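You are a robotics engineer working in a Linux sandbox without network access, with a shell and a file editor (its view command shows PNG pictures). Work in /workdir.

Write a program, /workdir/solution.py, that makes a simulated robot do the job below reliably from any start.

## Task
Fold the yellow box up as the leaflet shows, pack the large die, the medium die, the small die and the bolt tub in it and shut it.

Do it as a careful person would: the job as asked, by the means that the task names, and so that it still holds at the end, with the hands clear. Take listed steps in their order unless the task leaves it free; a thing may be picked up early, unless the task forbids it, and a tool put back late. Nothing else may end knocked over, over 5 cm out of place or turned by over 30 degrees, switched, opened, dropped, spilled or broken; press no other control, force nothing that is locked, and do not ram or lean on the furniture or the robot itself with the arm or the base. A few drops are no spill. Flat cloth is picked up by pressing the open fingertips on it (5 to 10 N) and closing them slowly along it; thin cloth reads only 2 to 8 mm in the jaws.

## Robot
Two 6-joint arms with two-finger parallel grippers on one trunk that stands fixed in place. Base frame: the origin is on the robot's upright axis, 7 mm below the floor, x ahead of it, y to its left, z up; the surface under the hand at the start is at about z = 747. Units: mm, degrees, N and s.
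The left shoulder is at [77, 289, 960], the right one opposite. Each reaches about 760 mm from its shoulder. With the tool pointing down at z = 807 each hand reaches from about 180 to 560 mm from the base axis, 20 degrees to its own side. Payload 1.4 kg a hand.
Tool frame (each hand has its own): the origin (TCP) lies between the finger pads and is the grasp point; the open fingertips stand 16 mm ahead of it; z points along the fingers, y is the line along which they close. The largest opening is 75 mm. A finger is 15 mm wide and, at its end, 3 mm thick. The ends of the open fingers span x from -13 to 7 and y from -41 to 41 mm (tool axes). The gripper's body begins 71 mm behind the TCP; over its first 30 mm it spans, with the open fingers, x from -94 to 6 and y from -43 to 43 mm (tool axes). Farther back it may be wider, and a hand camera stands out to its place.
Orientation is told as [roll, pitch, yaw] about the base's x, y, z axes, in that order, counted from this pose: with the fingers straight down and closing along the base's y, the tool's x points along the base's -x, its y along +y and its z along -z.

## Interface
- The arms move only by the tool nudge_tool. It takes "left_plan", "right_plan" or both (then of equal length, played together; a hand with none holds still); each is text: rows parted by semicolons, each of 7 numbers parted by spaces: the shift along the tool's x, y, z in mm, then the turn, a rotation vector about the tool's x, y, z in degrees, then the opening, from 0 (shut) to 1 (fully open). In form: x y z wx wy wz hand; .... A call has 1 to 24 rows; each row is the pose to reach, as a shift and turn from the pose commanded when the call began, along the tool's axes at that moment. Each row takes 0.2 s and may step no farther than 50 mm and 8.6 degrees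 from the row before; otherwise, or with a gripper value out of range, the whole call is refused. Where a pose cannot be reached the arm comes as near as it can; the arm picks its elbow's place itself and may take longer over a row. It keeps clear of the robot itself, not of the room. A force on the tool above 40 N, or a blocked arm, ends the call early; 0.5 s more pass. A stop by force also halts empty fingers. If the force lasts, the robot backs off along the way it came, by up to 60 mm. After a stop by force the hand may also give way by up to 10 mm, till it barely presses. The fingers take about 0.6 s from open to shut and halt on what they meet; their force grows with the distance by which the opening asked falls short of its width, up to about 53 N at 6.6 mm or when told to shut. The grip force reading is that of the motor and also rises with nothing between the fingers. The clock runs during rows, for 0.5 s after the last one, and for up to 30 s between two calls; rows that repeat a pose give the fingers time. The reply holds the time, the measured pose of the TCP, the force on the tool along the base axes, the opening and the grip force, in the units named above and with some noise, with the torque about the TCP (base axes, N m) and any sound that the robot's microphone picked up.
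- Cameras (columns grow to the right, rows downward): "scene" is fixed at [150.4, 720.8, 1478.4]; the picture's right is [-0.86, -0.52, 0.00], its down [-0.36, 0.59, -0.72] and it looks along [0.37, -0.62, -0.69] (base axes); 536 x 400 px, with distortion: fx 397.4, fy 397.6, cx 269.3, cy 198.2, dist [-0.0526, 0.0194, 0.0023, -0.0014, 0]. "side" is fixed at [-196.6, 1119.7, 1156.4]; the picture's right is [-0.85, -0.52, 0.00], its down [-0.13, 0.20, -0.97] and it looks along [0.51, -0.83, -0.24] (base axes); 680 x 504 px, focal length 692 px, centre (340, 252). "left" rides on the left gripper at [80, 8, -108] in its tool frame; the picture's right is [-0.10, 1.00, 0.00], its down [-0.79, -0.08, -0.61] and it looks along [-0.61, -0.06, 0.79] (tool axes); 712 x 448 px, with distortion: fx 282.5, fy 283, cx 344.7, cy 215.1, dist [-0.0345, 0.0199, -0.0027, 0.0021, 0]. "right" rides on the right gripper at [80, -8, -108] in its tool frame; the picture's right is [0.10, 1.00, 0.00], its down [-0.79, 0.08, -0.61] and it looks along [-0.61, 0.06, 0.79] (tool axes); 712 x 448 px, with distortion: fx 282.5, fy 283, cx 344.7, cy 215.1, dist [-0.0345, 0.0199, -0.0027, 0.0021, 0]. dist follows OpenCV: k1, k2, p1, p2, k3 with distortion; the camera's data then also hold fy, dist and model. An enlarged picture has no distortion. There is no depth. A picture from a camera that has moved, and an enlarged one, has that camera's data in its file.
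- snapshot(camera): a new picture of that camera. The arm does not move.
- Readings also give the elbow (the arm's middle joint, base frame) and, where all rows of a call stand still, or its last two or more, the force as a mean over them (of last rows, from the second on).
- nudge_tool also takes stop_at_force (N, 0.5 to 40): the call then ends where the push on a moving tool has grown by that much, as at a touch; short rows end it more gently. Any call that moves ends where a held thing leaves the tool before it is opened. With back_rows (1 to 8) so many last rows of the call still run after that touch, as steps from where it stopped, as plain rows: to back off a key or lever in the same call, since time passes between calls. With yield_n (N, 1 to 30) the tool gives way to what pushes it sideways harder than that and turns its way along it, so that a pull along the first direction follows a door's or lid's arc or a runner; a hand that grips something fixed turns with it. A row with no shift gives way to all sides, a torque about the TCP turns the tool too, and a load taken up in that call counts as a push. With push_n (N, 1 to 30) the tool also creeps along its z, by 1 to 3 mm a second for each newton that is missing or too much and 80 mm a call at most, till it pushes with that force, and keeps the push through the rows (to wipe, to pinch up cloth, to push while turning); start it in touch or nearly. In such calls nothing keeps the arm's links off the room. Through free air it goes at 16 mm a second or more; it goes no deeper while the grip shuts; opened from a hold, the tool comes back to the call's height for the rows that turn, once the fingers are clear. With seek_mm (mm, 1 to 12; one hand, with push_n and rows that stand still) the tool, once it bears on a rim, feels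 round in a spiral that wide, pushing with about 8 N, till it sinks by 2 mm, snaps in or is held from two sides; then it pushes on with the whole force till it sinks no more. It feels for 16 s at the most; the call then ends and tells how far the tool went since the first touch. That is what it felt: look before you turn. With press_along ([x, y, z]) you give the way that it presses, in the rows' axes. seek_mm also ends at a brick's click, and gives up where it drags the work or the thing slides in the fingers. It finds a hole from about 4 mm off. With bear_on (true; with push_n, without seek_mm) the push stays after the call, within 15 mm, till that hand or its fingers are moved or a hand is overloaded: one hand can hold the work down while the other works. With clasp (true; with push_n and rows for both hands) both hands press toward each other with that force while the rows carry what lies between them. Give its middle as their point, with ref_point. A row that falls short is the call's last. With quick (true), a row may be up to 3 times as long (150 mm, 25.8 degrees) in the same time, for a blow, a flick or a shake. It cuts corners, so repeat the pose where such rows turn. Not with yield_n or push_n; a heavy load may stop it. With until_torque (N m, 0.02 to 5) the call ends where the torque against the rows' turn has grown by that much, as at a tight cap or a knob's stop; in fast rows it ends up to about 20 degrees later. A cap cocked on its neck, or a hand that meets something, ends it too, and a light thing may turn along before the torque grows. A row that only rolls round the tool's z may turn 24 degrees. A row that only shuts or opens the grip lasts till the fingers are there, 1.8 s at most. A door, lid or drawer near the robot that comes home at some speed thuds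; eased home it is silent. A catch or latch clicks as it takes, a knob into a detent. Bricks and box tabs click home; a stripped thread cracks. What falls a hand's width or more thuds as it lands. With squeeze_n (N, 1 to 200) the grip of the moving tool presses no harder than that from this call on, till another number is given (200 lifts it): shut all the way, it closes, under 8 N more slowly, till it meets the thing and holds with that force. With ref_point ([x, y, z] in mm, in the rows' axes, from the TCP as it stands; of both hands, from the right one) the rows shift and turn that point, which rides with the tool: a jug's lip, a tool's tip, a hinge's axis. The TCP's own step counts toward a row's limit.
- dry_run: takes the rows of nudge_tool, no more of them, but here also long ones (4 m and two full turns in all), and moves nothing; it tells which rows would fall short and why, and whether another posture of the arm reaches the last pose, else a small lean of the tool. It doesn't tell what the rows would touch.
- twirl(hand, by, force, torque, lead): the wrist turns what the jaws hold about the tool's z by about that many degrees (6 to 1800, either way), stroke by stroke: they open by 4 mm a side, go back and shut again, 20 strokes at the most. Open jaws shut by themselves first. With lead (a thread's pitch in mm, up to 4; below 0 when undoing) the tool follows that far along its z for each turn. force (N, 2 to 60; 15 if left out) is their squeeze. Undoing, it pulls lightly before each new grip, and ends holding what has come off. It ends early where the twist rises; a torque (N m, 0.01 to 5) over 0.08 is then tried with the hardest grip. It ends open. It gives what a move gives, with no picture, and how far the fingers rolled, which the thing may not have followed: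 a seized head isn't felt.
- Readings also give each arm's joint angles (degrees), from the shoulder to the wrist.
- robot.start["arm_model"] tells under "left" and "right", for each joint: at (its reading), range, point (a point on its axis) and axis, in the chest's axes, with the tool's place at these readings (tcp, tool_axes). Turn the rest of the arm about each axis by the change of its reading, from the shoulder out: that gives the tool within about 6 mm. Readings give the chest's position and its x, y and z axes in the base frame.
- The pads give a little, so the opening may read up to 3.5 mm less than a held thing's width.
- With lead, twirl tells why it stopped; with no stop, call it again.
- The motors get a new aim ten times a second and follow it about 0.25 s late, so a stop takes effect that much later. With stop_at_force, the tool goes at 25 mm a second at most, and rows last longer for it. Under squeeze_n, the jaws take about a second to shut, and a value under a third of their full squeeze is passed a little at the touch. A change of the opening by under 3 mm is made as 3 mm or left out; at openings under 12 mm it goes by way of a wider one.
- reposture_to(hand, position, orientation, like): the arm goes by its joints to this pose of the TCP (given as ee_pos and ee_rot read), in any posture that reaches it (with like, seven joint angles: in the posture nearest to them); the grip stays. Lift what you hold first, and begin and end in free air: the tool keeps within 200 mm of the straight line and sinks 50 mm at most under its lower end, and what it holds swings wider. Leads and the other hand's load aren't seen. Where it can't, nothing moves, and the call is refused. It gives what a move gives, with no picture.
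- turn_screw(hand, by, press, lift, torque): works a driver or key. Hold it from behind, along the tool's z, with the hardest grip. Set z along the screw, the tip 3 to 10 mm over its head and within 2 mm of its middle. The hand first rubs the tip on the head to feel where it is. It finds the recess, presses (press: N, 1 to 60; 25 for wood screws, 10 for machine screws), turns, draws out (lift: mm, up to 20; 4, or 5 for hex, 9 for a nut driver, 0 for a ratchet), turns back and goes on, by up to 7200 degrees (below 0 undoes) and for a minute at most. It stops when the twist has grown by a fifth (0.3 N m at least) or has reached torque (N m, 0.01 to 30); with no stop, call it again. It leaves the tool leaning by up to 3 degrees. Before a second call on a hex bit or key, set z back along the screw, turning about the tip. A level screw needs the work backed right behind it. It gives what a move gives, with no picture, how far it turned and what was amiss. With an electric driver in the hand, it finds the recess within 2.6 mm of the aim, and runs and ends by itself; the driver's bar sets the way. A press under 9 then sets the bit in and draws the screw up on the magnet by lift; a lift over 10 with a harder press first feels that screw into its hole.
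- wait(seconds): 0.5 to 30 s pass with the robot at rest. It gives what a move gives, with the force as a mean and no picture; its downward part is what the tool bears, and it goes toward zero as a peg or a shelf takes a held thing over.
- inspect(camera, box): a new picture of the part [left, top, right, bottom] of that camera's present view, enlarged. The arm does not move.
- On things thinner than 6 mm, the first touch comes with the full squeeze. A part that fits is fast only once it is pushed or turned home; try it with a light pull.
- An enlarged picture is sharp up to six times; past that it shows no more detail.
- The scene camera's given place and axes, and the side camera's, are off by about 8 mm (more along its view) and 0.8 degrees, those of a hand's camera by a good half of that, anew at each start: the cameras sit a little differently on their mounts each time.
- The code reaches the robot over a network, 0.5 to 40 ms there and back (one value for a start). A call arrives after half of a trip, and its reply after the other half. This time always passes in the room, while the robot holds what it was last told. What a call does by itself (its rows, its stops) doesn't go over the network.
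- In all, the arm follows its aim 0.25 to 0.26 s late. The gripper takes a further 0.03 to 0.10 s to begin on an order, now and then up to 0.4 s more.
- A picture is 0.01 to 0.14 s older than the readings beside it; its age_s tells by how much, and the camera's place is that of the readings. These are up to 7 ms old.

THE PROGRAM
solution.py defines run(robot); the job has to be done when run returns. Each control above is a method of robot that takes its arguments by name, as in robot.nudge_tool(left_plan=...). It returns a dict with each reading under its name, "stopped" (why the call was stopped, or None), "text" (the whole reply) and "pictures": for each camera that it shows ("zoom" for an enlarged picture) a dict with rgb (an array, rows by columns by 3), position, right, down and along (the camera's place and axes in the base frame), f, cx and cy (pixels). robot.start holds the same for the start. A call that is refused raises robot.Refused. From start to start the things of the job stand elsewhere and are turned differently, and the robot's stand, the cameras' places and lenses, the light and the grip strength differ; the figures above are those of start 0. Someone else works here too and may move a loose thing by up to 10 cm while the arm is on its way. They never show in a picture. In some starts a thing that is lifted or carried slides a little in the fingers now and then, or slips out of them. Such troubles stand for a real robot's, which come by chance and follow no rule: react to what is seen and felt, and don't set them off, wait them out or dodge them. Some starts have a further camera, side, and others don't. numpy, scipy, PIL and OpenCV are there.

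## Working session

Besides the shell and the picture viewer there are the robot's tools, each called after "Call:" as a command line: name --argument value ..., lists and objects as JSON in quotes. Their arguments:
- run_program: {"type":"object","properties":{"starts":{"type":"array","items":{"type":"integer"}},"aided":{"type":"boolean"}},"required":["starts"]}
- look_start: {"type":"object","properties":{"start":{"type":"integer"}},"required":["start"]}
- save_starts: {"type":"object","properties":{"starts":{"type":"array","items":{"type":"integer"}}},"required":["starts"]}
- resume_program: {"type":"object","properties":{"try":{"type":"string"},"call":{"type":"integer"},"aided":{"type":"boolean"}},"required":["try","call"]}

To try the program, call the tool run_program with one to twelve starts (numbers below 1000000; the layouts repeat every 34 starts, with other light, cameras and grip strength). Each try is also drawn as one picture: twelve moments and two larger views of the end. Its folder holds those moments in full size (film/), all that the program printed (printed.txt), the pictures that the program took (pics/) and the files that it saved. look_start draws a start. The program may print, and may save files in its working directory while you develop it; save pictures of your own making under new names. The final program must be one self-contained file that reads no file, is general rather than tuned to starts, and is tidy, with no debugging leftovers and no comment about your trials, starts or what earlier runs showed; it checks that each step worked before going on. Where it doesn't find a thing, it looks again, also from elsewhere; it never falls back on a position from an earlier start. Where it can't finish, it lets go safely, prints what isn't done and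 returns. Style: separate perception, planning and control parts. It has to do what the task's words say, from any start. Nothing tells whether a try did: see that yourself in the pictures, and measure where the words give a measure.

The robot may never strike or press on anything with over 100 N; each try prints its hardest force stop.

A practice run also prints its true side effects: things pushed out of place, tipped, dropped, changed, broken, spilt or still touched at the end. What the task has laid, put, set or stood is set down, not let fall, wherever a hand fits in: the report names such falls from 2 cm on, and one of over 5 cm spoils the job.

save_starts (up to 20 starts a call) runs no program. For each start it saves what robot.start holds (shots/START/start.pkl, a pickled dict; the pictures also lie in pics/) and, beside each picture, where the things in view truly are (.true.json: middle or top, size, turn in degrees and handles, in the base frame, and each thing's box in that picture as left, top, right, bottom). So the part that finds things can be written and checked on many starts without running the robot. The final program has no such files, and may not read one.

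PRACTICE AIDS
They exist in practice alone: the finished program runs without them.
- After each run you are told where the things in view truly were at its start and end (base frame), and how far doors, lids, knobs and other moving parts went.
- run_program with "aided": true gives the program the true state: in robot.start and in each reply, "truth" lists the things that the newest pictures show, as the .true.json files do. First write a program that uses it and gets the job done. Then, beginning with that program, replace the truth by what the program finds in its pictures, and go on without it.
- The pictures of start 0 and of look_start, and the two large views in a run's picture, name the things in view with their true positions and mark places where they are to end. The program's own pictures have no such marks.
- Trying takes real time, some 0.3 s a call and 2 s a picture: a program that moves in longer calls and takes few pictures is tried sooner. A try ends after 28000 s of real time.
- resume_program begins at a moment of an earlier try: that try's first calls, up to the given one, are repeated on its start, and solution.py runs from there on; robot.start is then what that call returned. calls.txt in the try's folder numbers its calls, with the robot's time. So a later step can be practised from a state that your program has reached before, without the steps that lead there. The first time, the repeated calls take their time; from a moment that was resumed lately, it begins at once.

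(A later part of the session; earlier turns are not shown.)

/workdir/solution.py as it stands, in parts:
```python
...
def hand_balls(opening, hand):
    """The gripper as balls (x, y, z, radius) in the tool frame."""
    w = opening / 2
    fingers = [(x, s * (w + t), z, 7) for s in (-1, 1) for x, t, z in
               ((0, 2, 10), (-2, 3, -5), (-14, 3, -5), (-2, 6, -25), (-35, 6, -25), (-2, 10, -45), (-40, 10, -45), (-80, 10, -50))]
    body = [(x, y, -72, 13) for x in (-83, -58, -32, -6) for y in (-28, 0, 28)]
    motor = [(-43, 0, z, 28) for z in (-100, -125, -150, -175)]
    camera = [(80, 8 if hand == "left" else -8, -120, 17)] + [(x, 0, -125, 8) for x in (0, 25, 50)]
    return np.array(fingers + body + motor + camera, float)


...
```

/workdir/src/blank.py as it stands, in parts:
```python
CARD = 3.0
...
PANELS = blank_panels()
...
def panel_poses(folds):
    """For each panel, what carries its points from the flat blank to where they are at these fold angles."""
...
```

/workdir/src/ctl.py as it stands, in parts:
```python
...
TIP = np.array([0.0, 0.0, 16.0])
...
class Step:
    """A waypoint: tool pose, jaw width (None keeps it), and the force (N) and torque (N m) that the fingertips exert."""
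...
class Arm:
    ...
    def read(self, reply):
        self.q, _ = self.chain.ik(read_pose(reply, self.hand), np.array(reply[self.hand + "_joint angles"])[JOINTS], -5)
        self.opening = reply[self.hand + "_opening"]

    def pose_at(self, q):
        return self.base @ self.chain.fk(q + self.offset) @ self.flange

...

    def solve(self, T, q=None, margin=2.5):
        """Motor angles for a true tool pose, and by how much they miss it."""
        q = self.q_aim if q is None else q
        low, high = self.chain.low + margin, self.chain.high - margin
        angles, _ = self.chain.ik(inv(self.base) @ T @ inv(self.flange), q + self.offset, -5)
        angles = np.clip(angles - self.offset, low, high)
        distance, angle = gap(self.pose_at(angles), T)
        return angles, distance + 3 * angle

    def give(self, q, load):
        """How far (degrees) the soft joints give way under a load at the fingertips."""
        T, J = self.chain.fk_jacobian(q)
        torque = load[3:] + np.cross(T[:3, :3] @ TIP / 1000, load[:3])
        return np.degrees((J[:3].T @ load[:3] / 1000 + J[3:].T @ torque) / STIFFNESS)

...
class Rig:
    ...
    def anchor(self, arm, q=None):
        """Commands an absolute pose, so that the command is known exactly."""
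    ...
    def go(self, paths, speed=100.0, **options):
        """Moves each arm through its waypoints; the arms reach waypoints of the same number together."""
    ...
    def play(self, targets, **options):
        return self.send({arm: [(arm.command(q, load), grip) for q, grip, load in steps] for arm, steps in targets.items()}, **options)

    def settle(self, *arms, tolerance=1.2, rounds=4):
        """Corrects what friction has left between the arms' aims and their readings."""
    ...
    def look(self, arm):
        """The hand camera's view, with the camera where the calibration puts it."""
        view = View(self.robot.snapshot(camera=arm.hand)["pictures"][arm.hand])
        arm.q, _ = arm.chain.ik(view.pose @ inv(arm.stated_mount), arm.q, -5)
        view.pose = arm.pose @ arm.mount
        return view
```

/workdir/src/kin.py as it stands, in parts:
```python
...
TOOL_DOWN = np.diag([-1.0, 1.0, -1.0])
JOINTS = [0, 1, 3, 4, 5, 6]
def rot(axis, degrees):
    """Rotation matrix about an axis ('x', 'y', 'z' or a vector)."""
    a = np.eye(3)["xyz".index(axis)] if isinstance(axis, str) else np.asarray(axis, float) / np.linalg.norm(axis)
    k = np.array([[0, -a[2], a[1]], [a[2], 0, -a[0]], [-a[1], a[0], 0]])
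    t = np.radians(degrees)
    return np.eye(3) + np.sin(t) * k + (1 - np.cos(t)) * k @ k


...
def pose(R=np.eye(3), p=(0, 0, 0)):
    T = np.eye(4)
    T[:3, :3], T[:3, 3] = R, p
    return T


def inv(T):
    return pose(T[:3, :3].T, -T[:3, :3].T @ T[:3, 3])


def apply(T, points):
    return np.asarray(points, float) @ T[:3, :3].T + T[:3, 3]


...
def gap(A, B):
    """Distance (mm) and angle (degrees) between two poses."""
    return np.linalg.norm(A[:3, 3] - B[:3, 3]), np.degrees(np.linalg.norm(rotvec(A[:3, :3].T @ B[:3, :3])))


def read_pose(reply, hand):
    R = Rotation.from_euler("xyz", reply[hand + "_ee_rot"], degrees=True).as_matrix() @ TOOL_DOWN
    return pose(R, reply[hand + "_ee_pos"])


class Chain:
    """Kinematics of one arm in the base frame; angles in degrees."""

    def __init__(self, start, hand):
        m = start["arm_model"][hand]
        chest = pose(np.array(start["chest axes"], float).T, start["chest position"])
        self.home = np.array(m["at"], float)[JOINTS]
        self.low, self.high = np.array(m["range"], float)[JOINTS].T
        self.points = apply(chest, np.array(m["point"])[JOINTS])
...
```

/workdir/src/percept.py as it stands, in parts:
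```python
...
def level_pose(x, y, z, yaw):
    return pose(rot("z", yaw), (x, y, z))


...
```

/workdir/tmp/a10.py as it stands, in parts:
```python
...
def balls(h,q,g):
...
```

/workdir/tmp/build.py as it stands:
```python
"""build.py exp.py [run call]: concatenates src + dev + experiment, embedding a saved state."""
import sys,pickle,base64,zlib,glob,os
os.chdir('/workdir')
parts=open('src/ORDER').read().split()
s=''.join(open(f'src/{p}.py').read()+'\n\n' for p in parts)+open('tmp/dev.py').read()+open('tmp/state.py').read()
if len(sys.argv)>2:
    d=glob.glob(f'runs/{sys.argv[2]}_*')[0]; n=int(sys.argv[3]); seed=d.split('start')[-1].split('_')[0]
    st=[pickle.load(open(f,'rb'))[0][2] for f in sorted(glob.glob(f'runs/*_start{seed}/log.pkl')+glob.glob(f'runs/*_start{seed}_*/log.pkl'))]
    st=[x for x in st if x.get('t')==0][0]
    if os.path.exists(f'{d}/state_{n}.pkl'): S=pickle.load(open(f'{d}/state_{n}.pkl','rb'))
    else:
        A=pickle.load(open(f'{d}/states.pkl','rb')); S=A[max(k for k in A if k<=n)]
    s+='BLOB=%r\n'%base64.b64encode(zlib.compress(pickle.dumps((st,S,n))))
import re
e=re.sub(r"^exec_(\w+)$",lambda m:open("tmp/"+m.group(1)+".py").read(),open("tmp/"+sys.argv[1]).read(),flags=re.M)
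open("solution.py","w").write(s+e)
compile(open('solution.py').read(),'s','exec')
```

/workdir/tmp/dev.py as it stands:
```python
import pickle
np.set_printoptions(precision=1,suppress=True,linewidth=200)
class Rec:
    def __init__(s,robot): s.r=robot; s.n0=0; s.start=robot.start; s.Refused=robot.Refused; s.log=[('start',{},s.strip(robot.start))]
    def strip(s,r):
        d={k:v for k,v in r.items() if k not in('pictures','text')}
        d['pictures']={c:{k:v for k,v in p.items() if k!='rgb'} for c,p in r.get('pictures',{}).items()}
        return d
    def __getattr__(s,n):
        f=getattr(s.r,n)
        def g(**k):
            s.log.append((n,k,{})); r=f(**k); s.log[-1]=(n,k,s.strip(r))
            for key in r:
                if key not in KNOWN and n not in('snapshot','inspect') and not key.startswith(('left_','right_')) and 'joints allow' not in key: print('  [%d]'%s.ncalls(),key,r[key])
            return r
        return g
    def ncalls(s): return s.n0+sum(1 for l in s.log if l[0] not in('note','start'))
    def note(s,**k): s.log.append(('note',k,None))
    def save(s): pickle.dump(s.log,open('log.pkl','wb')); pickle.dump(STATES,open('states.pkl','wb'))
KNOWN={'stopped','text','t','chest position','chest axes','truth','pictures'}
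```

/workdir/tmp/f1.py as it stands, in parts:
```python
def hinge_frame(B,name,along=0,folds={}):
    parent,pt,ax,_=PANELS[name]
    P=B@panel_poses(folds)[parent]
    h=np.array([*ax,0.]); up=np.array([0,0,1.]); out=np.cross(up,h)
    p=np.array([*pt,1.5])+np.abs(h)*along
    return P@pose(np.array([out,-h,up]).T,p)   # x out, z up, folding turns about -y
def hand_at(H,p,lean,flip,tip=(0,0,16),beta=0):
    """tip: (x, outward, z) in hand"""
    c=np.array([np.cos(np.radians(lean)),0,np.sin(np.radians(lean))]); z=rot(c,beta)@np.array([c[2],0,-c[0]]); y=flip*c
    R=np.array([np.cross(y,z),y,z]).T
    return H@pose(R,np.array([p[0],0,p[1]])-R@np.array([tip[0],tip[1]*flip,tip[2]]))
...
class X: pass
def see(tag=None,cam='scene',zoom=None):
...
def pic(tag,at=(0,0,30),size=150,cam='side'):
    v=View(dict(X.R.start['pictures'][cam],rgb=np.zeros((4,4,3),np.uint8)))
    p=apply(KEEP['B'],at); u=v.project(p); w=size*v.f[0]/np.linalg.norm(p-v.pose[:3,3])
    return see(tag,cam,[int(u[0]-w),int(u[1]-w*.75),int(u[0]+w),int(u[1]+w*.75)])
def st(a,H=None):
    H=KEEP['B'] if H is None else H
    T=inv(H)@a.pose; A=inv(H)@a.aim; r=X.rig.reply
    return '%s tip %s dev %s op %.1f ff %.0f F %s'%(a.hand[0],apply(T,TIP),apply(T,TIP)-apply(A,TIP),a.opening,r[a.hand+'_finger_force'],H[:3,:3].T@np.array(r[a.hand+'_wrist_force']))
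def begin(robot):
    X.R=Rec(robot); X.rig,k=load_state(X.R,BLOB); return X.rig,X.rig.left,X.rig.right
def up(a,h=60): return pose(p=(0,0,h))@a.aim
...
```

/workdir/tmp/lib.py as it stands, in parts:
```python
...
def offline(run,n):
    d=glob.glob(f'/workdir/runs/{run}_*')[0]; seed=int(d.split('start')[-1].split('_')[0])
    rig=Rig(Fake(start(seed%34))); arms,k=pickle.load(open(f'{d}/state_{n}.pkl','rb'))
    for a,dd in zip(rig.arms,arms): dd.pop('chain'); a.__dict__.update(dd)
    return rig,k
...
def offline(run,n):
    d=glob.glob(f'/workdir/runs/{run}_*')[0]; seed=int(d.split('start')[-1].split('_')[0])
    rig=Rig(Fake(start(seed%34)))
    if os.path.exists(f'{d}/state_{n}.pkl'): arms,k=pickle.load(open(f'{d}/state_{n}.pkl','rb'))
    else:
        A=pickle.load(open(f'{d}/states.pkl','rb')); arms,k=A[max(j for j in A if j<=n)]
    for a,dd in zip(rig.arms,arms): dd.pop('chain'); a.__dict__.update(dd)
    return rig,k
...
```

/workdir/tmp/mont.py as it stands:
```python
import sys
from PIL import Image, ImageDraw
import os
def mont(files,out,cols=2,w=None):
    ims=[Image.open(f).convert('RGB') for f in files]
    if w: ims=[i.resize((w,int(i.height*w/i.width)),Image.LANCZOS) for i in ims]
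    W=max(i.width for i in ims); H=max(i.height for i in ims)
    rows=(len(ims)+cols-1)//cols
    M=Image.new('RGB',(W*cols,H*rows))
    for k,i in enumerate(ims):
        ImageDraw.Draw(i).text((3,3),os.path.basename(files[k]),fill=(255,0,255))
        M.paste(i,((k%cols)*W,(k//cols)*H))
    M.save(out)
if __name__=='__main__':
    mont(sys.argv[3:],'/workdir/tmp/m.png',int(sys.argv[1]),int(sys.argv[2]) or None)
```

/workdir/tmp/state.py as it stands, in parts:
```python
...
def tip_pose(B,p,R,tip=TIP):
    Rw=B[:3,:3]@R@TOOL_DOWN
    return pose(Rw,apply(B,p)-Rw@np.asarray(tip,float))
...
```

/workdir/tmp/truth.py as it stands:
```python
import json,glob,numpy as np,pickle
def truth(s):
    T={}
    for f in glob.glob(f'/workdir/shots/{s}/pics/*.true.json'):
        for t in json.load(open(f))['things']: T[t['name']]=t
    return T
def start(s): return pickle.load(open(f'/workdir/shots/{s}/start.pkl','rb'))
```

View /workdir/start0/pics/000_scene.png

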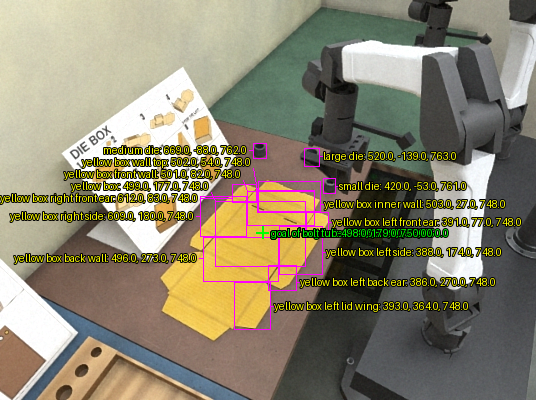

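View /workdir/runs/039_start10/film.png

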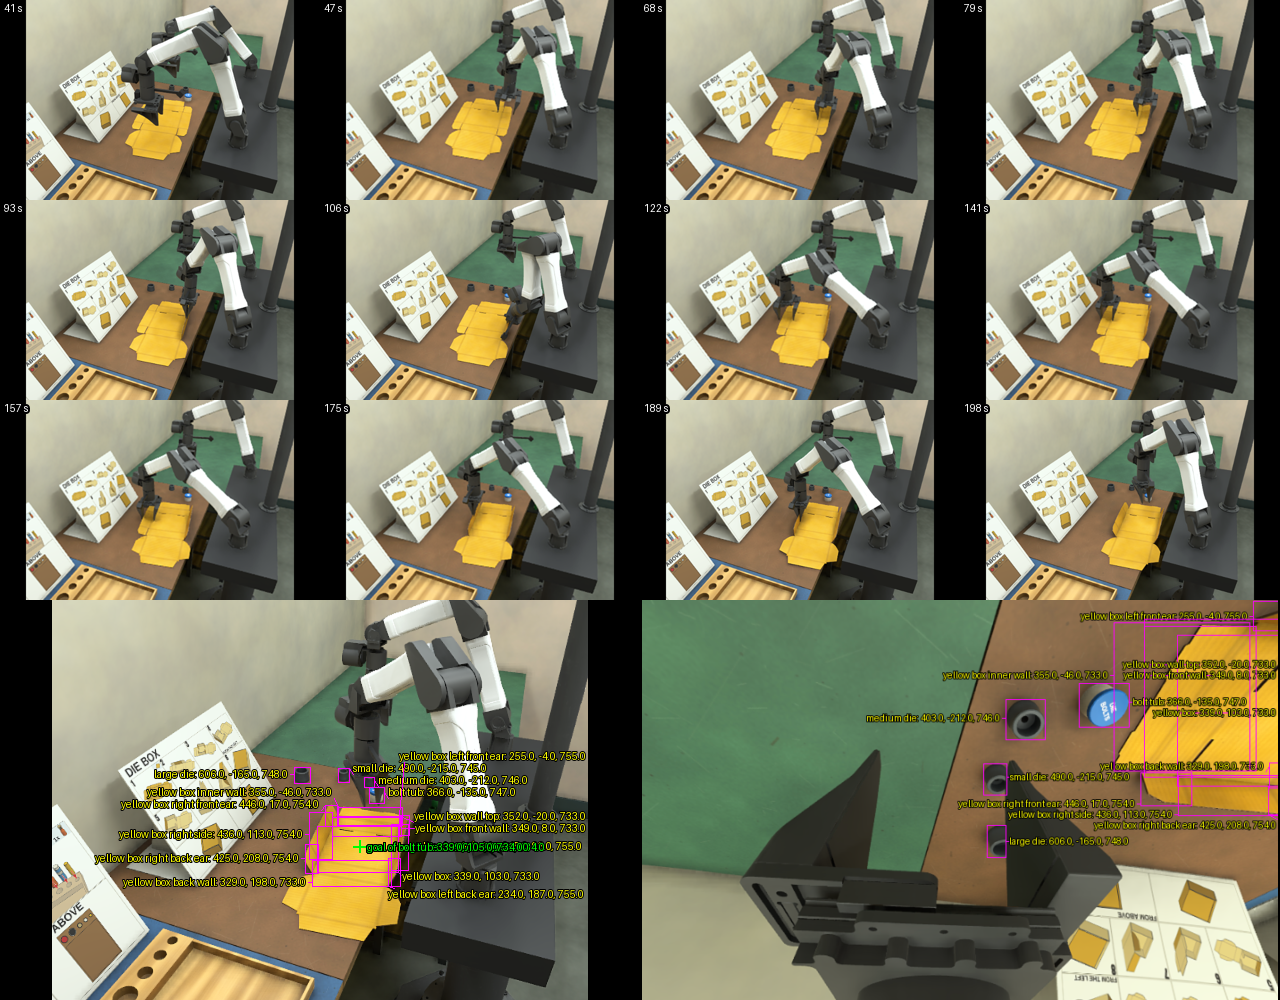

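```bash
cd /workdir; python3 -c "
import json,glob
f=sorted(glob.glob('shots/10/pics/*scene*.true.json'))[0]
for t in json.load(open(f)): print(t)
" | cut -c1-330; cat runs/039_start10/printed.txt | cut -c1-200; tail -5 runs/039_start10/calls.txt | cut -c1-200
```

```text
time_s
things
start #32 box 425 74 yaw 7.2 tilt 0 
  near_side drop 2.9 2.5 lean -3.0 l tip [21.4 -0.6 -0.7] dev [ 3.3 -0.6 -0.5] op 59.9 ff 6 F [ 3.7 -0.2 23.9]
  rolled op 52 #41 box 425 74 yaw 7.2 tilt 0 ns=34
  lifted #44 box 428 75 yaw 7.8 tilt 0 ns=12
  near_side drop 3.3 2.3 lean -3.0 l tip [21.3 -4.2 -0.8] dev [ 3.2 -4.2 -0.6] op 55.1 ff 13 F [ 5.4 -1.  23.6]
  rolled op 44 #50 box 430 76 yaw 7.9 tilt 0 ns=46
  lifted #53 box 430 76 yaw 7.9 tilt 0 ns=21
  [60] stopped in row 21 (left hand) the held thing left the tool; the commanded pose is now the measured one
  [61] stopped in row 1 (left hand) the held thing left the tool; the commanded pose is now the measured one
  gripped s=14/12 l tip [-12.3  -2.   36.6] dev [-12.3  -2.    2.4] op 2.2 ff 28 F [ 0.9 -1.2  5.9] #63 box 447 76 yaw 8.3 tilt 0 ns=86
carried #68 box 388 96 yaw 5.7 tilt 0 ns=90
  let go #70 box 397 97 yaw 6.8 tilt 0 ns=39
  gripped s=24/28 l tip [18.3 -3.9 22. ] dev [ 6.3 -3.9 -3.8] op 2.2 ff 29 F [1.9 0.2 0.5] #77 box 388 96 yaw 6.3 tilt 0 ns=66
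over #79 box 394 101 yaw 7.6 tilt 0 nfe=-3 nbe=-3 ns=139
  let go #82 box 391 102 yaw 9.2 tilt 0 ns=71
  far_side drop 3.0 2.3 lean -3.0 l tip [17.5  0.8 -1.7] dev [-0.6  0.8 -1.5] op 59.9 ff 7 F [ 4.3 -2.  19.5]
  rolled op 40 #92 box 390 101 yaw 9.4 tilt 0 ns=71 fs=2
  lifted #95 box 390 101 yaw 9.4 tilt 0 ns=71 fs=2
  far_side drop 3.8 2.1 lean -3.0 l tip [18.4 -2.4 -1.5] dev [ 0.4 -2.4 -1.3] op 56.2 ff 13 F [ 4.5 -2.1 19.6]
  rolled op 13 #104 box 385 101 yaw 8.9 tilt 0 ns=70 fs=11
  lifted #107 box 383 101 yaw 8.7 tilt 0 ns=70 fs=9
  far_side drop 4.4 2.3 lean -3.0 l tip [18.2  0.1 -1.6] dev [ 0.1  0.1 -1.4] op 56.6 ff 10 F [ 5.5 -4.2 19.5]
  rolled op 48 #116 box 382 101 yaw 8.5 tilt 0 ns=70 fs=44
  lifted #119 box 379 100 yaw 8.3 tilt 0 ns=70 fs=19
  gripped s=13/14 l tip [-4.   1.  34.6] dev [-4.   1.  -0.6] op 2.2 ff 28 F [ 6.7 -3.7  3.8] #127 box 374 99 yaw 8.3 tilt 0 ns=70 fs=88
  let go #129 box 352 98 yaw 6.5 tilt 0 ns=70 fs=41
  gripped s=22/38 l tip [-10.3   6.3  10.6] dev [-10.3   6.3 -15.6] op 2.2 ff 29 F [ 6.5 -3.6 -1.3] #137 box 342 98 yaw 6.5 tilt 2 ns=70 fs=84
over #139 box 324 98 yaw 3.2 tilt 0 ns=70 fs=118
  let go #142 box 331 99 yaw 5.7 tilt 0 ns=70 fs=63
end #144 box 331 99 yaw 5.7 tilt 0 ns=70 fs=63
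140 193.8 s nudge_tool
141 195.9 s nudge_tool
142 196.0 s snapshot
143 197.8 s nudge_tool
144 197.8 s snapshot
```

```bash
cd /workdir; ls pics | head; ls shots/10/pics; python3 -c "
import pickle
s=pickle.load(open('shots/10/start.pkl','rb'))
print(s['arm_model']['left'])
"
```

```text
000_left.json
000_left.png
000_left.true.json
000_right.json
000_right.png
000_right.true.json
000_scene.json
000_scene.png
000_scene.true.json
000_side.json
000_side.png
000_side.true.json
{'at': [46.89, 21.71, 0.0, 80.91, 76.32, 90.86, 45.91], 'range': [[-148.0, 173.0], [-88.0, 118.0], [0.0, 0.0], [2.0, 175.0], [-88.0, 88.0], [2.0, 178.0], [-118.0, 118.0]], 'point': [[60.0, 300.0, -40.9], [73.6, 285.4, 0.0], [73.6, 285.4, 0.0], [140.4, 214.1, 245.3], [312.7, 30.0, 250.3], [340.7, 0.2, 177.1], [314.5, 28.9, 141.1]], 'axis': [[0.0, 0.0, -1.0], [0.7301, 0.6834, 0.0], [0.0, 0.0, 0.0], [0.7301, 0.6834, 0.0], [0.7301, 0.6834, 0.0], [0.6832, -0.73, 0.0187], [-0.0237, 0.0034, 0.9997]], 'slides': [False, False, False, False, False, False, False], 'tcp': [273.6, 29.2, 9.0], 'tool_axes': [[-0.9996, 0.0169, -0.0238], [0.017, 0.9999, -0.0029], [0.0237, -0.0034, -0.9997]]}
```

```bash
cd /workdir; python3 -c "
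import json,glob
f=sorted(glob.glob('shots/10/pics/*scene*.true.json'))[0]
for t in json.load(open(f))['things']: print(t)
" | cut -c1-400
```

```text
{'name': 'yellow box', 'centre': [433.0, 79.0, 733.0], 'size': [173.0, 143.0, 3.0], 'yaw': 8.0, 'tilt': 0, 'foot_top_z': [731.0, 734.0], 'box': [234, 216, 313, 257]}
{'name': 'large die', 'centre': [606.0, -165.0, 748.0], 'size': [46.0, 46.0, 33.0], 'yaw': -45.0, 'tilt': 0, 'foot_top_z': [731.0, 764.0], 'box': [242, 167, 258, 183]}
{'name': 'yellow box inside', 'top': [433.0, 81.0, 734.0], 'size': [146.0, 106.0], 'yaw': 8.0}
{'name': 'medium die', 'centre': [403.0, -212.0, 746.0], 'size': [39.0, 39.0, 30.0], 'yaw': 47.0, 'tilt': 0, 'foot_top_z': [731.0, 761.0], 'box': [312, 173, 326, 187]}
{'name': 'small die', 'centre': [490.0, -215.0, 745.0], 'size': [34.0, 34.0, 28.0], 'yaw': 85.0, 'tilt': 0, 'foot_top_z': [731.0, 759.0], 'box': [286, 168, 297, 182]}
{'name': 'bolt tub', 'centre': [366.0, -135.0, 747.0], 'size': [40.0, 40.0, 31.0], 'yaw': 47.0, 'tilt': 0, 'foot_top_z': [731.0, 762.0], 'box': [317, 187, 332, 203]}
{'name': 'yellow box left side', 'centre': [324.0, 64.0, 733.0], 'moves': 'turns', 'axis': [-0.14, 0.99, 0.0], 'pivot': [348.0, 68.0, 733.0], 'now': 0.0, 'shut_open': [90.0, 0.0], 'box': [304, 225, 332, 260]}
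{'name': 'yellow box left front ear', 'centre': [337.0, -32.0, 733.0], 'handles': [[350.0, -53.0, 733.0]], 'moves': 'turns', 'axis': [-0.99, -0.14, 0.0], 'pivot': [332.0, -3.0, 733.0], 'now': -0.0, 'shut_open': [90.0, 0.0], 'box': [314, 212, 332, 226]}
{'name': 'yellow box left back ear', 'centre': [311.0, 159.0, 733.0], 'handles': [[318.0, 180.0, 733.0]], 'moves': 'turns', 'axis': [0.99, 0.14, 0.0], 'pivot': [314.0, 132.0, 733.0], 'now': 0.0, 'shut_open': [90.0, 0.0], 'box': [301, 256, 323, 273]}
{'name': 'yellow box front wall', 'centre': [446.0, -15.0, 733.0], 'moves': 'turns', 'axis': [-0.99, -0.14, 0.0], 'pivot': [443.0, 9.0, 733.0], 'now': -0.0, 'shut_open': [90.0, 0.0], 'box': [249, 206, 317, 224]}
{'name': 'yellow box wall top', 'centre': [450.0, -43.0, 733.0], 'moves': 'turns', 'axis': [-0.99, -0.14, 0.0], 'pivot': [450.0, -39.0, 733.0], 'now': -0.0, 'shut_open': [90.0, 0.0], 'box': [255, 205, 315, 214]}
{'name': 'yellow box back wall', 'centre': [420.0, 174.0, 733.0], 'moves': 'turns', 'axis': [0.99, 0.14, 0.0], 'pivot': [424.0, 150.0, 733.0], 'now': -0.0, 'shut_open': [90.0, 0.0], 'box': [228, 246, 303, 270]}
{'name': 'yellow box inner wall', 'centre': [454.0, -69.0, 733.0], 'handles': [[456.0, -85.0, 733.0]], 'moves': 'turns', 'axis': [-0.99, -0.14, 0.0], 'pivot': [451.0, -46.0, 733.0], 'now': 0.0, 'shut_open': [90.0, 0.0], 'box': [256, 197, 317, 212]}
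{'name': 'yellow box left lid wing', 'centre': [309.0, 253.0, 733.0], 'handles': [[293.0, 263.0, 733.0]], 'moves': 'turns', 'axis': [-0.14, 0.99, 0.0], 'pivot': [327.0, 253.0, 733.0], 'now': 0.0, 'shut_open': [90.0, 0.0], 'box': [288, 271, 312, 307]}
{'name': 'yellow box lid', 'centre': [408.0, 264.0, 733.0], 'moves': 'turns', 'axis': [0.99, 0.14, 0.0], 'pivot': [417.0, 198.0, 733.0], 'now': -0.0, 'shut_open': [90.0, 0.0], 'box': [211, 259, 298, 310]}
{'name': 'yellow box right side', 'centre': [543.0, 94.0, 733.0], 'moves': 'turns', 'axis': [0.14, -0.99, 0.0], 'pivot': [519.0, 91.0, 733.0], 'now': 0.0, 'shut_open': [90.0, 0.0], 'box': [215, 214, 249, 246]}
```

```bash
cd /workdir/tmp; cat > b3.py <<'E'
from lib import *
rig,k=offline('039',143); L=rig.left; z=k['B'][2,3]
# max lean over parent for the near side vs hinge position (yaw 0), inner tip 14 / 45 inside
for d,w in ((14,55),(45,30)):
  for beta in (0,20,-20):
    print('d',d,'beta',beta)
    for y in (50,150,250,350,450):
        row=[]
        for x in range(220,520,40):
            H=hinge_frame(level_pose(x+86.5,y,z,0),'near_side'); best=[]
            for f in (-1,1):
                q=L.q_aim.copy(); m0=-9
                for lean in range(-5,70,2):
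                    T=hand_at(H,(-d,1.5),lean,f,(0,-w/2,16),beta)
                    for _ in range(3 if lean==-5 else 1): q,m=L.solve(T,q)
                    if m>3: break
                    m0=lean
                best.append(m0)
            row.append('%3d/%3d'%tuple(best))
        print(y,*row)
E
python3 b3.py
```

```text
d 14 beta 0
50  53/ -9  45/ -9  39/ -9  33/ -9  27/ -9  19/ -9  11/ -9   3/ -9
150  59/ -9  53/ -9  47/ -9  41/ 43  33/ 37  27/ 31  21/ 25  13/ 19
250  63/ 65  57/ 59  51/ 51  43/ 45  37/ 39  31/ 33  25/ 27  19/ 21
350  65/ 65  59/ 57  51/ 51  45/ 45  39/ 37  33/ 31  27/ 25  21/ 19
450  -9/ 59  -9/ 53  49/ 47  43/ 41  37/ 35  31/ 27  25/ 21  19/ 15
d 14 beta 20
50  63/ -9  57/ -9  51/ -9  43/ -9  37/ -9  31/ 37  23/ 31  13/ 23
150  65/ 69  59/ 65  51/ 57  45/ 51  39/ 45  33/ 37  27/ 31  19/ 23
250  65/ 69  57/ 61  51/ 55  45/ 47  39/ 41  33/ 35  27/ 29  21/ 21
350  -9/ 63  55/ 55  47/ 49  41/ 43  35/ 35  29/ 29  23/ 23  17/ 15
450  -9/ 53  -9/ 47  -9/ 39  -9/ 33  -9/ 27  -9/ 21  17/ 13  11/  5
d 14 beta -20
50  39/ -9  33/ -9  25/ -9  19/ -9  13/ -9   5/ -9  -3/ -9  -9/ -9
150  53/ -9  45/ -9  39/ -9  33/ -9  27/ -9  21/ -9  13/ -9   5/ 13
250  63/ -9  55/ 55  49/ 49  41/ 41  35/ 35  29/ 29  23/ 23  15/ 17
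350  69/ 65  61/ 59  55/ 51  47/ 45  41/ 39  35/ 33  29/ 27  21/ 21
450  69/ 65  63/ 59  57/ 53  51/ 45  43/ 39  37/ 33  31/ 27  23/ 19
d 45 beta 0
50  47/ -9  39/ -9  33/ -9  27/ -9  19/ -9  11/ -9   3/ -9  -9/  3
150  53/ -9  47/ -9  41/ 45  35/ 39  27/ 31  21/ 25  13/ 19   5/ 11
250  57/ 59  51/ 53  45/ 45  37/ 39  31/ 33  25/ 27  19/ 21  11/ 13
350  59/ 59  53/ 51  45/ 45  39/ 39  33/ 31  27/ 25  19/ 19  13/ 11
450  -9/ 53  51/ 47  45/ 41  37/ 35  31/ 27  25/ 21  17/ 13  11/  5
d 45 beta 20
50  57/ -9  51/ -9  45/ -9  37/ -9  31/ 37  21/ 31  13/ 21   3/ 11
150  59/ 65  53/ 59  47/ 51  39/ 45  33/ 37  27/ 31  19/ 23  11/ 15
250  59/ 63  53/ 55  45/ 49  39/ 41  33/ 35  27/ 29  19/ 21  13/ 13
350  55/ 57  49/ 49  43/ 43  35/ 37  29/ 29  23/ 23  17/ 15  11/  7
450  -9/ 47  -9/ 41  -9/ 33  -9/ 27  -9/ 21  17/ 13  11/  5   5/ -5
d 45 beta -20
50  33/ -9  25/ -9  19/ -9  11/ -9   5/ -9  -5/ -9  -9/ -9  -9/ -9
150  47/ -9  39/ -9  33/ -9  27/ -9  19/ -9  13/ -9   5/ 11  -5/  5
250  57/ 57  49/ 49  43/ 43  35/ 37  29/ 31  23/ 23  15/ 17   7/ 11
350  63/ 59  55/ 53  49/ 45  41/ 39  35/ 33  29/ 27  21/ 21  13/ 13
450  65/ 59  59/ 53  51/ 47  45/ 41  37/ 33  31/ 27  23/ 19  15/ 11
```

```bash
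cd /workdir/tmp; cat >> f1.py <<'E'

def cosd(a): return np.cos(np.radians(a))
def sind(a): return np.sin(np.radians(a))
def sweep(a,name,L,along,f,goal,lean=35,beta=0,press=22):
    rig=X.rig; B,F=KEEP['B'],KEEP['F']; H=hinge_frame(B,name,along,F); phi=F[name]
    d=min(L+4,75-L*cosd(phi)-11)
    def width(phi,l):
        if phi<=90+l: return d*cosd(l)+L*cosd(phi-l)+1.5
        return d*cosd(l)-(d*sind(l)*sind(phi-90-l)-1.5)/cosd(phi-90-l)
    def P(l,w,z=1.5,force=press,**k): return Step(hand_at(H,(-d,z+6*abs(sind(beta))),l,f,(0,-w/2,16),beta),w,force=(0,0,-force),**k)
    rig.go({a:[up(a,10),P(2,75,L+15,0)]},150,squeeze_n=200); rig.settle(a,tolerance=2)
    rig.go({a:[P(2,75,10,0),P(2,75,1.5,0,speed=25),P(2,75,speed=25)]},70); print('  pinned d=%.0f'%d,st(a,H))
    path=[P(l,min(75,width(p,l))) for p,l in zip(np.linspace(phi,90+lean,9),np.linspace(2,lean,9))]
    path+=[P(lean,max(0,width(p,lean)-1)) for p in np.linspace(90+lean,goal,7)[1:]]
    rig.go({a:path},60); pic('  swept '+st(a,H),size=170)
    rig.go({a:path[::-2]+[P(2,75,1.5,0),P(2,75,L+15,0)]},80); see('  done')
E
cat > e8.py <<'E'
exec_f1
def run(robot):
    rig,L,Rr=begin(robot)
    try:
        B,F=see('start'); LS=48.2
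        rig.anchor(L)
        sweep(L,'far_side',LS,10,1,150)
        rig.go({L:tip_pose(KEEP['B'],(-20,0,130),rot('z',-60))},120)
        sweep(L,'near_side',LS,10,-1,150,lean=32)
        rig.go({L:tip_pose(KEEP['B'],(-20,0,130),rot('z',-60))},120); pic('end',size=200)
    finally: X.R.save()
E
python3 build.py e8.py 039 144
```

```text
(no output)
```

Call:
resume_program --try "039_start10" --call 144 --aided true

```text
start 10: the program ran to its end; ended at 238 s after 23 calls; force stops 0; side effects: none; picture: runs/040_start10/film.png
truly, at the start (base frame, mm): yellow box middle [433.0, 79.0, 733.0], turned 8.0 degrees; large die middle [606.0, -165.0, 748.0], turned -45.0 degrees; yellow box inside top [433.0, 81.0, 734.0], turned 8.0 degrees; medium die middle [403.0, -212.0, 746.0], turned 47.0 degrees; small die middle [490.0, -215.0, 745.0], turned 85.0 degrees; bolt tub middle [366.0, -135.0, 747.0], turned 47.0 degrees; yellow box left side middle [324.0, 64.0, 733.0], turned to 0.0 degrees (shut 90.0, open 0.0); yellow box left front ear middle [337.0, -32.0, 733.0], turned to -0.0 degrees (shut 90.0, open 0.0); yellow box left back ear middle [311.0, 159.0, 733.0], turned to 0.0 degrees (shut 90.0, open 0.0); yellow box front wall middle [446.0, -15.0, 733.0], turned to -0.0 degrees (shut 90.0, open 0.0); yellow box wall top middle [450.0, -43.0, 733.0], turned to -0.0 degrees (shut 90.0, open 0.0); yellow box back wall middle [420.0, 174.0, 733.0], turned to -0.0 degrees (shut 90.0, open 0.0); yellow box inner wall middle [454.0, -69.0, 733.0], turned to 0.0 degrees (shut 90.0, open 0.0); yellow box left lid wing middle [309.0, 253.0, 733.0], turned to 0.0 degrees (shut 90.0, open 0.0); yellow box lid middle [408.0, 264.0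, 733.0], turned to -0.0 degrees (shut 90.0, open 0.0); yellow box right side middle [543.0, 94.0, 733.0], turned to 0.0 degrees (shut 90.0, open 0.0)
truly, at the end (base frame, mm): yellow box middle [339.0, 103.0, 733.0], turned 6.0 degrees; large die middle [606.0, -165.0, 748.0], turned -45.0 degrees; yellow box inside top [339.0, 105.0, 734.0], turned 6.0 degrees; medium die middle [403.0, -212.0, 746.0], turned 47.0 degrees; small die middle [490.0, -215.0, 745.0], turned 85.0 degrees; bolt tub middle [366.0, -135.0, 747.0], turned 47.0 degrees; yellow box left side middle [247.0, 93.0, 756.0], turned to 74.7 degrees (shut 90.0, open 0.0); yellow box right side middle [431.0, 113.0, 756.0], turned to 74.3 degrees (shut 90.0, open 0.0); yellow box left front ear middle [257.0, -4.0, 756.0], turned to -0.4 degrees (shut 90.0, open 0.0); yellow box front wall middle [349.0, 8.0, 733.0], turned to 0.0 degrees (shut 90.0, open 0.0); yellow box left back ear middle [236.0, 188.0, 756.0], turned to -0.4 degrees (shut 90.0, open 0.0); yellow box back wall middle [329.0, 198.0, 733.0], turned to 0.0 degrees (shut 90.0, open 0.0); yellow box wall top middle [352.0, -19.0, 733.0], turned to -0.0 degrees (shut 90.0, open 0.0); yellow box right front ear middle [442.0, 16.0, 756.0], turned to 0.0 degrees (shut 90.0, open 0.0); yellow box right back ear middle [421.0, 208.0, 756.0], turned to 0.0 degrees (shut 90.0, open 0.0); yellow box inner wall middle [355.0, -46.0, 733.0], turned to -0.0 degrees (shut 90.0, open 0.0)
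truly, parts that move: yellow box left side turns from 90 (shut) to 0 (open) degrees: 0 at the start, 0 to 139 on the way, 74.7 at the end; yellow box left front ear turns from 90 (shut) to 0 (open) degrees: -0 at the start, -6.1 to -0 on the way, -0.4 at the end; yellow box left back ear turns from 90 (shut) to 0 (open) degrees: 0 at the start, -6.1 to 0 on the way, -0.4 at the end; yellow box front wall turns from 90 (shut) to 0 (open) degrees: -0 at the start, -0 to 0.4 on the way, 0 at the end; yellow box wall top turns from 90 (shut) to 0 (open) degrees: -0 at the start, -0 to -0 on the way, -0 at the end; yellow box back wall turns from 90 (shut) to 0 (open) degrees: -0 at the start, -0.6 to 0.4 on the way, 0 at the end; yellow box inner wall turns from 90 (shut) to 0 (open) degrees: 0 at the start, 0 to 0 on the way, -0 at the end; yellow box left lid wing turns from 90 (shut) to 0 (open) degrees: 0 at the start, 0 to 0.1 on the way, 0.1 at the end
start #145 box 331 99 yaw 5.7 tilt 0 ns=70 fs=63
  pinned d=42 l tip [-9.2  1.4 -0.8] dev [-4.4  1.4 -3.6] op 74.4 ff 0 F [ 0.8 -1.2 27.9]
  swept l tip [-34.6   2.6   5.9] dev [-2.1  2.6 -2.4] op 24.1 ff 3 F [-2.7 -1.3 26.4] #154 box 331 99 yaw 5.7 tilt 0 ns=70 fs=139 fbe=-8 ffe=-8
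  done #156 box 331 99 yaw 5.7 tilt 0 ns=70 fs=74
  pinned d=47 l tip [-6.  -3.9  1.4] dev [ 3.8 -3.9 -1.4] op 74.7 ff 0 F [ 3.6  0.7 28.8]
  swept l tip [-31.   -4.2   8.5] dev [ 4.6 -4.2 -0.3] op 28.1 ff 3 F [ 3.4  0.1 22. ] #163 box 331 99 yaw 5.7 tilt 0 nfe=-6 nbe=-6 ns=138 fs=74
  done #165 box 331 99 yaw 5.7 tilt 0 ns=75 fs=74
end #167 box 331 99 yaw 5.7 tilt 0 ns=75 fs=74
```

```bash
cd /workdir; python3 - <<'E'
s=open('src/kin.py').read()
i=s.index('class Chain:')
s=s[:i]+'''def sind(degrees):
    return np.sin(np.radians(degrees))


def cosd(degrees):
    return np.cos(np.radians(degrees))


def angle_about(axis, a, b):
    """The turn (degrees) about an axis that takes direction a to b."""
    return np.degrees(np.arctan2(np.cross(a, b) @ axis, (a * b).sum(-1) - (a @ axis) * (b @ axis)))


def turned(R, v):
    return (R @ np.asarray(v)[..., None])[..., 0]


class Chain:
    """Kinematics of one arm in the base frame; angles in degrees. Takes single poses or stacks of them."""

    def __init__(self, start, hand):
        m = start["arm_model"][hand]
        chest = pose(np.array(start["chest axes"], float).T, start["chest position"])
        self.home = np.array(m["at"], float)[JOINTS]
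        self.low, self.high = np.array(m["range"], float)[JOINTS].T
        self.points = apply(chest, np.array(m["point"])[JOINTS])
        axes = np.array(m["axis"], float)[JOINTS] @ chest[:3, :3].T
        self.axes = axes / np.linalg.norm(axes, axis=1)[:, None]
        self.tool = chest @ pose(Rotation.from_matrix(np.array(m["tool_axes"]).T).as_matrix(), m["tcp"])
        self.cross = np.array([[[0, -a[2], a[1]], [a[2], 0, -a[0]], [-a[1], a[0], 0]] for a in self.axes])
        self.cross2 = self.cross @ self.cross
        self.wrist = self.points[5] + self.axes[5] * ((self.points[4] - self.points[5]) @ self.axes[5])

    def turn(self, joint, degrees):
        t = np.radians(degrees)[..., None, None]
        return np.eye(3) + np.sin(t) * self.cross[joint] + (1 - np.cos(t)) * self.cross2[joint]

    def frames(self, q):
        """What carries each link from its place at the start to its place at q."""
        R = self.turn(slice(None), np.asarray(q) - self.home)
        steps = np.tile(np.eye(4), R.shape[:-2] + (1, 1))
        steps[..., :3, :3] = R
        steps[..., :3, 3] = self.points - turned(R, self.points)
        steps = np.moveaxis(steps, -3, 0)
        for i in range(1, 6):
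            steps[i] = steps[i - 1] @ steps[i]
        return steps

    def fk(self, q):
        return self.frames(q)[-1] @ self.tool

    def fk_jacobian(self, q):
        """Tool pose, and its change (mm, radians) per radian of each joint."""
        F = self.frames(q)
        T = F[-1] @ self.tool
        w = turned(F[:, :3, :3], self.axes)
        p = turned(F[:, :3, :3], self.points) + F[:, :3, 3]
        return T, np.vstack([np.cross(w, T[:3, 3] - p).T, w.T])

    def ik(self, T):
        """Joint angles for a tool pose, in closed form; they lie outside their ranges where it is out of reach."""
        a, p = self.axes, self.points
        G = T @ inv(self.tool)
        wrist = turned(G[..., :3, :3], self.wrist) + G[..., :3, 3] - p[0]
        swing = angle_about(a[0], self.wrist - p[0], wrist)
        back = self.turn(0, -swing)
        R, wrist = back @ G[..., :3, :3], turned(back, wrist) + p[0]
        along, rest = turned(R, a[5]), angle_about(a[4], a[1], a[5])
        swivel = np.sign(rest) * np.degrees(np.arccos(np.clip(along @ a[1], -1, 1))) - rest
        pitch = angle_about(a[1], turned(self.turn(4, swivel), a[5]), along)
        roll = angle_about(a[5], a[4], turned(self.turn(4, -swivel) @ self.turn(1, -pitch) @ R, a[4]))
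        plane = a[0] + 1j * np.cross(a[1], a[0])
        upper, fore = (p[2] - p[1]) @ plane, (p[3] - p[2]) @ plane
        span = (wrist - p[1]) @ plane - (self.wrist - p[3]) @ plane * np.exp(1j * np.radians(pitch))
        bend = np.arccos(np.clip((abs(span) ** 2 - abs(upper) ** 2 - abs(fore) ** 2) / (2 * abs(upper * fore)), -1, 1))
        elbow = np.sign(np.angle(fore / upper)) * bend - np.angle(fore / upper)
        shoulder, elbow = np.degrees([np.angle(span / (upper + fore * np.exp(1j * elbow))), elbow])
        q = self.home + np.stack([swing, shoulder, elbow, pitch - shoulder - elbow, swivel, roll], -1)
        return (q + 180) % 360 - 180
'''
open('src/kin.py','w').write(s)
s=open('src/ctl.py').read()
s=s.replace('''self.q, _ = self.chain.ik(read_pose(reply, self.hand), np.array(reply[self.hand + "_joint angles"])[JOINTS], -5)''','self.q = self.chain.ik(read_pose(reply, self.hand))')
a=s.index('    def solve(self');b=s.index('    def give(')
s=s[:a]+'''    def angles(self, T):
        """Motor angles for true tool poses."""
        return self.chain.ik(inv(self.base) @ T @ inv(self.flange)) - self.offset

    def slack(self, q):
        """Degrees left to the nearest joint limit."""
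        return np.minimum(q - self.chain.low, self.chain.high - q).min(-1)

    def solve(self, T, q=None, margin=2.5):
        """Motor angles within the limits for a true tool pose, and by how much they miss it."""
        q = np.clip(self.angles(T), self.chain.low + margin, self.chain.high - margin)
        distance, angle = gap(self.pose_at(q), T)
        return q, distance + 3 * angle

'''+s[b:]
s=s.replace('arm.q, _ = arm.chain.ik(view.pose @ inv(arm.stated_mount), arm.q, -5)','arm.q = arm.chain.ik(view.pose @ inv(arm.stated_mount))')
open('src/ctl.py','w').write(s)
E
cd tmp; cat > b4.py <<'E'
from lib import *
import time
for s in (0,10,17):
  st_=start(s)
  for h in('left','right'):
    c=Chain(st_,h); q=np.random.uniform([-70,-20,25,-88,20,-118],[70,70,130,88,160,118],(2000,6)); t=time.time(); T=c.fk(q); q2=c.ik(T); t=time.time()-t
    e=np.linalg.norm((c.fk(q2)-T)[:,:3,3],axis=1)
    print(s,h,np.percentile(np.abs(q2-q),99,axis=0)*100,np.percentile(e,[50,99]).round(3)*100,t, c.ik(read_pose(st_,h)),st_[h+'_joint angles'])
E
python3 b4.py
```

```text
0 left [17994.9   387.1   165.2  5327.4  4830.6 17993.9] [4.3 8.6] 0.007138729095458984 [32.8 18.1 88.8 72.2 89.5 31.8] [32.8, 18.2, 0.0, 88.6, 72.2, 89.5, 31.8]
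0 right [17997.8   465.9   252.5  2836.9  6340.4 17997.4] [2.4 4.8] 0.004072666168212891 [-32.4   6.3 104.1  71.6  89.9 -31.7] [-32.3, 6.4, 0.0, 104.0, 71.6, 89.9, -31.7]
10 left [17997.6   615.3   325.7  6254.3  3474.3 17997. ] [2.8 5.5] 0.004334449768066406 [46.9 21.7 80.9 76.2 90.9 45.9] [46.9, 21.7, 0.0, 80.9, 76.3, 90.9, 45.9]
10 right [17999.    158.4   101.3  3621.7  5730.8 17998.5] [0.9 1.9] 0.0066454410552978516 [25.8  7.  96.3 76.2 89.1 25.4] [25.8, 6.9, 0.0, 96.4, 76.1, 89.1, 25.4]
17 left [17999.1   279.9   146.3  4700.2  3569.6 17999.4] [1.4 3. ] 0.003639698028564453 [31.4 15.7 93.2 70.5 88.7 30.4] [31.4, 15.7, 0.0, 93.2, 70.5, 88.7, 30.4]
17 right [17997.3   237.2   159.5  3679.7  4578.4 17997.8] [ 5.3 11.1] 0.0033528804779052734 [-35.8  23.2  82.6  73.   89.6 -35.1] [-35.8, 23.2, 0.0, 82.6, 72.9, 89.7, -35.1]
```

```bash
cd /workdir; cat > src/shape.py <<'E'
from scipy.spatial import cKDTree

FINGER_SECTIONS = ((14.5, -6, 3), (3, -15, 4.5), (-9, -26, 6.5), (-23, -43, 12), (-37, -64, 18), (-52, -90, 24))


def hand_balls(opening, hand):
    """The gripper as balls (x, y, z, radius) in the tool frame."""
    fingers = [(x, s * (opening + thick) / 2, z, thick / 2) for s in (-1, 1) for z, back, thick in FINGER_SECTIONS
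               for x in np.linspace(6 - thick / 2, back + thick / 2, 2 + int(-back / 20))]
    body = [(x, y, -72, 13) for x in (-83, -58, -32, -6) for y in (-28, 0, 28)]
    motor = [(-43, 0, z, 28) for z in (-100, -125, -150, -175)]
    camera = [(80, 8 if hand == "left" else -8, -120, 17)] + [(x, 0, -125, 8) for x in (0, 25, 50)]
    return np.array(fingers + body + motor + camera, float)


def arm_balls(arm, q, opening):
    """The gripper, wrist and forearm as centres and radii of balls, for one posture or a stack of them."""
    chain = arm.chain
    F = arm.base @ chain.frames(q + arm.offset)
    elbow, wrist, swivel = (turned(F[i][..., :3, :3], chain.points[i]) + F[i][..., :3, 3] for i in (2, 3, 4))
    hand = hand_balls(opening, arm.hand)
    T = (F[-1] @ chain.tool @ arm.flange)[..., None, :, :]
    links = [swivel, (swivel + wrist) / 2, wrist] + [wrist + (elbow - wrist) * s for s in np.linspace(0.15, 1, 7)]
    centres = np.concatenate([turned(T[..., :3, :3], hand[:, :3]) + T[..., :3, 3], np.stack(links, -2)], -2)
    return centres, np.r_[hand[:, 3], 47, 44, 55, [45] * 7]


def clearance(balls, others):
    """Least gap between each posture's balls and one set of other balls."""
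    (a, ra), (b, rb) = balls, others
    squared = (a * a).sum(-1)[..., None] - 2 * a @ b.T + (b * b).sum(-1)
    return ((np.sqrt(np.abs(squared)) - rb).min(-1) - ra).min(-1)


def panel_points(step=5.0):
    """Points that cover each panel of the flat blank."""
    points = {}
    for name, (_, _, _, outline) in PANELS.items():
        outline = np.array(outline, np.float32)
        xs, ys = (np.linspace(a, b, int((b - a) / step) + 2) for a, b in zip(outline.min(0), outline.max(0)))
        points[name] = np.array([(x, y, CARD / 2) for x in xs for y in ys
                                 if cv2.pointPolygonTest(outline, (float(x), float(y)), True) > -1])
    return points


PANEL_POINTS = panel_points()


def box_points(B, folds, without=()):
    poses = panel_poses(folds)
    return np.vstack([apply(B @ poses[name], points) for name, points in PANEL_POINTS.items() if name not in without])


def all_attitudes():
    """Tool orientations, upright or tilted up to 40 degrees any way, and their tilts."""
    tilts = [(0, 0)] + [(tilt, way) for tilt in (10, 20, 30, 40) for way in range(0, 360, 30)]
    R = [rot([-sind(way), cosd(way), 0], tilt) @ rot("z", heading) @ TOOL_DOWN
         for tilt, way in tilts for heading in range(0, 360, 15)]
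    return np.array(R), np.repeat([tilt for tilt, _ in tilts], 24)


ATTITUDES, TILTS = all_attitudes()


def poses_of(R, tips, tip=(0, 0, 16)):
    """Stacks of tool poses from orientations and places of the fingertips."""
    p = np.asarray(tips) - turned(R, tip)
    T = np.tile(np.eye(4), p.shape[:-1] + (1, 1))
    T[..., :3, :3], T[..., :3, 3] = R, p
    return T


def choose(arm, paths, opening, cost, obstacles, other=None, margin=8.0):
    """Of several paths (a stack of tool poses each), the best that is in reach and clear: its index and cost."""
    q = arm.angles(paths)
    cost = cost + (np.maximum(14 - arm.slack(q).min(1), 0) / 6) ** 4
    order = np.argsort(cost)[:400]
    centres, radii = balls = arm_balls(arm, q[order], opening)
    gaps = (cKDTree(obstacles).query(centres, distance_upper_bound=80)[0] - radii).min((1, 2))
    cost = cost[order] + 8 * (np.maximum(margin - gaps, 0) / margin) ** 2
    if other is not None:
        cost += (np.maximum(60 - clearance(balls, other).min(1), 0) / 20) ** 4
    return order[cost.argmin()], cost.min()
E
cd tmp; cat >> f1.py <<'E'

def other_of(a): return X.rig.arms[a is X.rig.left]
def balls_now(a): return arm_balls(a,a.q_aim,a.grip*75)
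def travel(a,T,width=None,height=110):
    rig=X.rig; z=KEEP['B'][2,3]+height
    lift=lambda T:pose(p=(0,0,max(0,z-apply(T,TIP)[2])))@T
    rig.go({a:lift(a.aim)},150)
    q0=a.q_aim.copy(); q1,m=a.solve(lift(T)); g0=a.grip; g1=g0 if width is None else width/75
    n=int(np.max(np.abs(q1-q0)/[3.5,4,4,6,6,7]))+2
    rig.play({a:[(q0+(q1-q0)*s,g0+(g1-g0)*s,np.zeros(6)) for s in np.arange(1,n+1)/n]},squeeze_n=200)
    if not a.anchored: rig.anchor(a,q1)
def raised(without=()):
    p=box_points(KEEP['B'],KEEP['F'],without); return p[p[:,2]>KEEP['B'][2,3]+8]
def pin(a,p,away=None,force=22):
    rig=X.rig; B=KEEP['B']; tip=apply(B,(*p,3))
    paths=poses_of(ATTITUDES[:,None],tip+np.array([[0,0,0],[0,0,100.]]))
    cost=TILTS/40
    if away is not None: cost=cost-3*ATTITUDES[:,:,2]@(B[:3,:3]@-np.array([*away,0.]))
    k,c=choose(a,paths,0,cost,raised()); T=paths[k,0]; T=pose(p=(0,0,6*abs(T[2,0])))@T
    travel(a,T,0); rig.go({a:pose(p=(0,0,15))@T},120); rig.settle(a,tolerance=3)
    rig.go({a:[Step(T),Step(T,force=(0,0,-force))]},25); print('  pin cost %.1f tilt %d'%(c,TILTS[k]),st(a))
def unpin(a): X.rig.go({a:[Step(a.aim),up(a,100)]},120)
def ear_paths(name,angles,radius=40,height=30):
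    B,F=KEEP['B'],KEEP['F']; side=PANELS[name][0]; sx=np.sign(PANELS[side][1][0]); sy=np.sign(PANELS[name][1][1])
    hb=hand_balls(0,'left'); hb=hb[hb[:,2]>-1]; rel=turned(ATTITUDES[:,None],hb[:,:3]-TIP)
    out=[]
    for phi in angles:
        P=B@panel_poses({**F,name:phi})[name]; n=P[:3,2]
        c=apply(P,(sx*(86.5+height),sy*(68.1+radius),0))
        out.append(poses_of(ATTITUDES,c-n*(rel@n+hb[:,3]).max(1)[:,None]))
    return np.stack(out,1)
def push_ear(a,name,goal):
    rig=X.rig; B,F=KEEP['B'],KEEP['F']; phi=F.get(name,0)
    angles=np.linspace(phi-14,goal,10); paths=ear_paths(name,angles)
    hb=hand_balls(0,'left'); hb=hb[(hb[:,2]>-10)]; 
    dig=0
    for j in range(0,10,3):
        P=inv(B@panel_poses({**F,name:angles[j]})[name])@paths[:,j]
        dig=np.maximum(dig,(turned(P[:,None,:3,:3],hb[:,:3])[...,2]+P[:,None,2,3]+hb[:,3]).max(1))
    k,c=choose(a,paths[:,::3],0,TILTS/40+dig/3,raised((name,)),balls_now(other_of(a))); path=list(paths[k])
    print('  ear cost %.1f tilt %d dig %.0f'%(c,TILTS[k],dig[k]))
    travel(a,path[0],0); rig.go({a:pose(p=(0,0,30))@path[0]},120); rig.settle(a,tolerance=3)
    rig.go({a:path},60); pic('  pushed '+st(a),size=170)
    rig.go({a:path[-2:-5:-1]+[pose(p=(0,0,50))@path[-5]]},80); see('  done')
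E
cat > e9.py <<'E'
exec_f1
def run(robot):
    rig,L,Rr=begin(robot)
    try:
        B,F=see('start')
        pin(L,(0,110),away=(0,1))
        push_ear(Rr,'near_front_ear',140); push_ear(Rr,'far_front_ear',140)
        unpin(L); pin(Rr,(0,-125),away=(0,-1))
        push_ear(L,'near_back_ear',140); push_ear(L,'far_back_ear',140)
        unpin(Rr); rig.go({L:up(L,40)}); pic('end',size=200)
    finally: X.R.save()
E
python3 build.py e9.py 040 167
```

```text
(no output)
```

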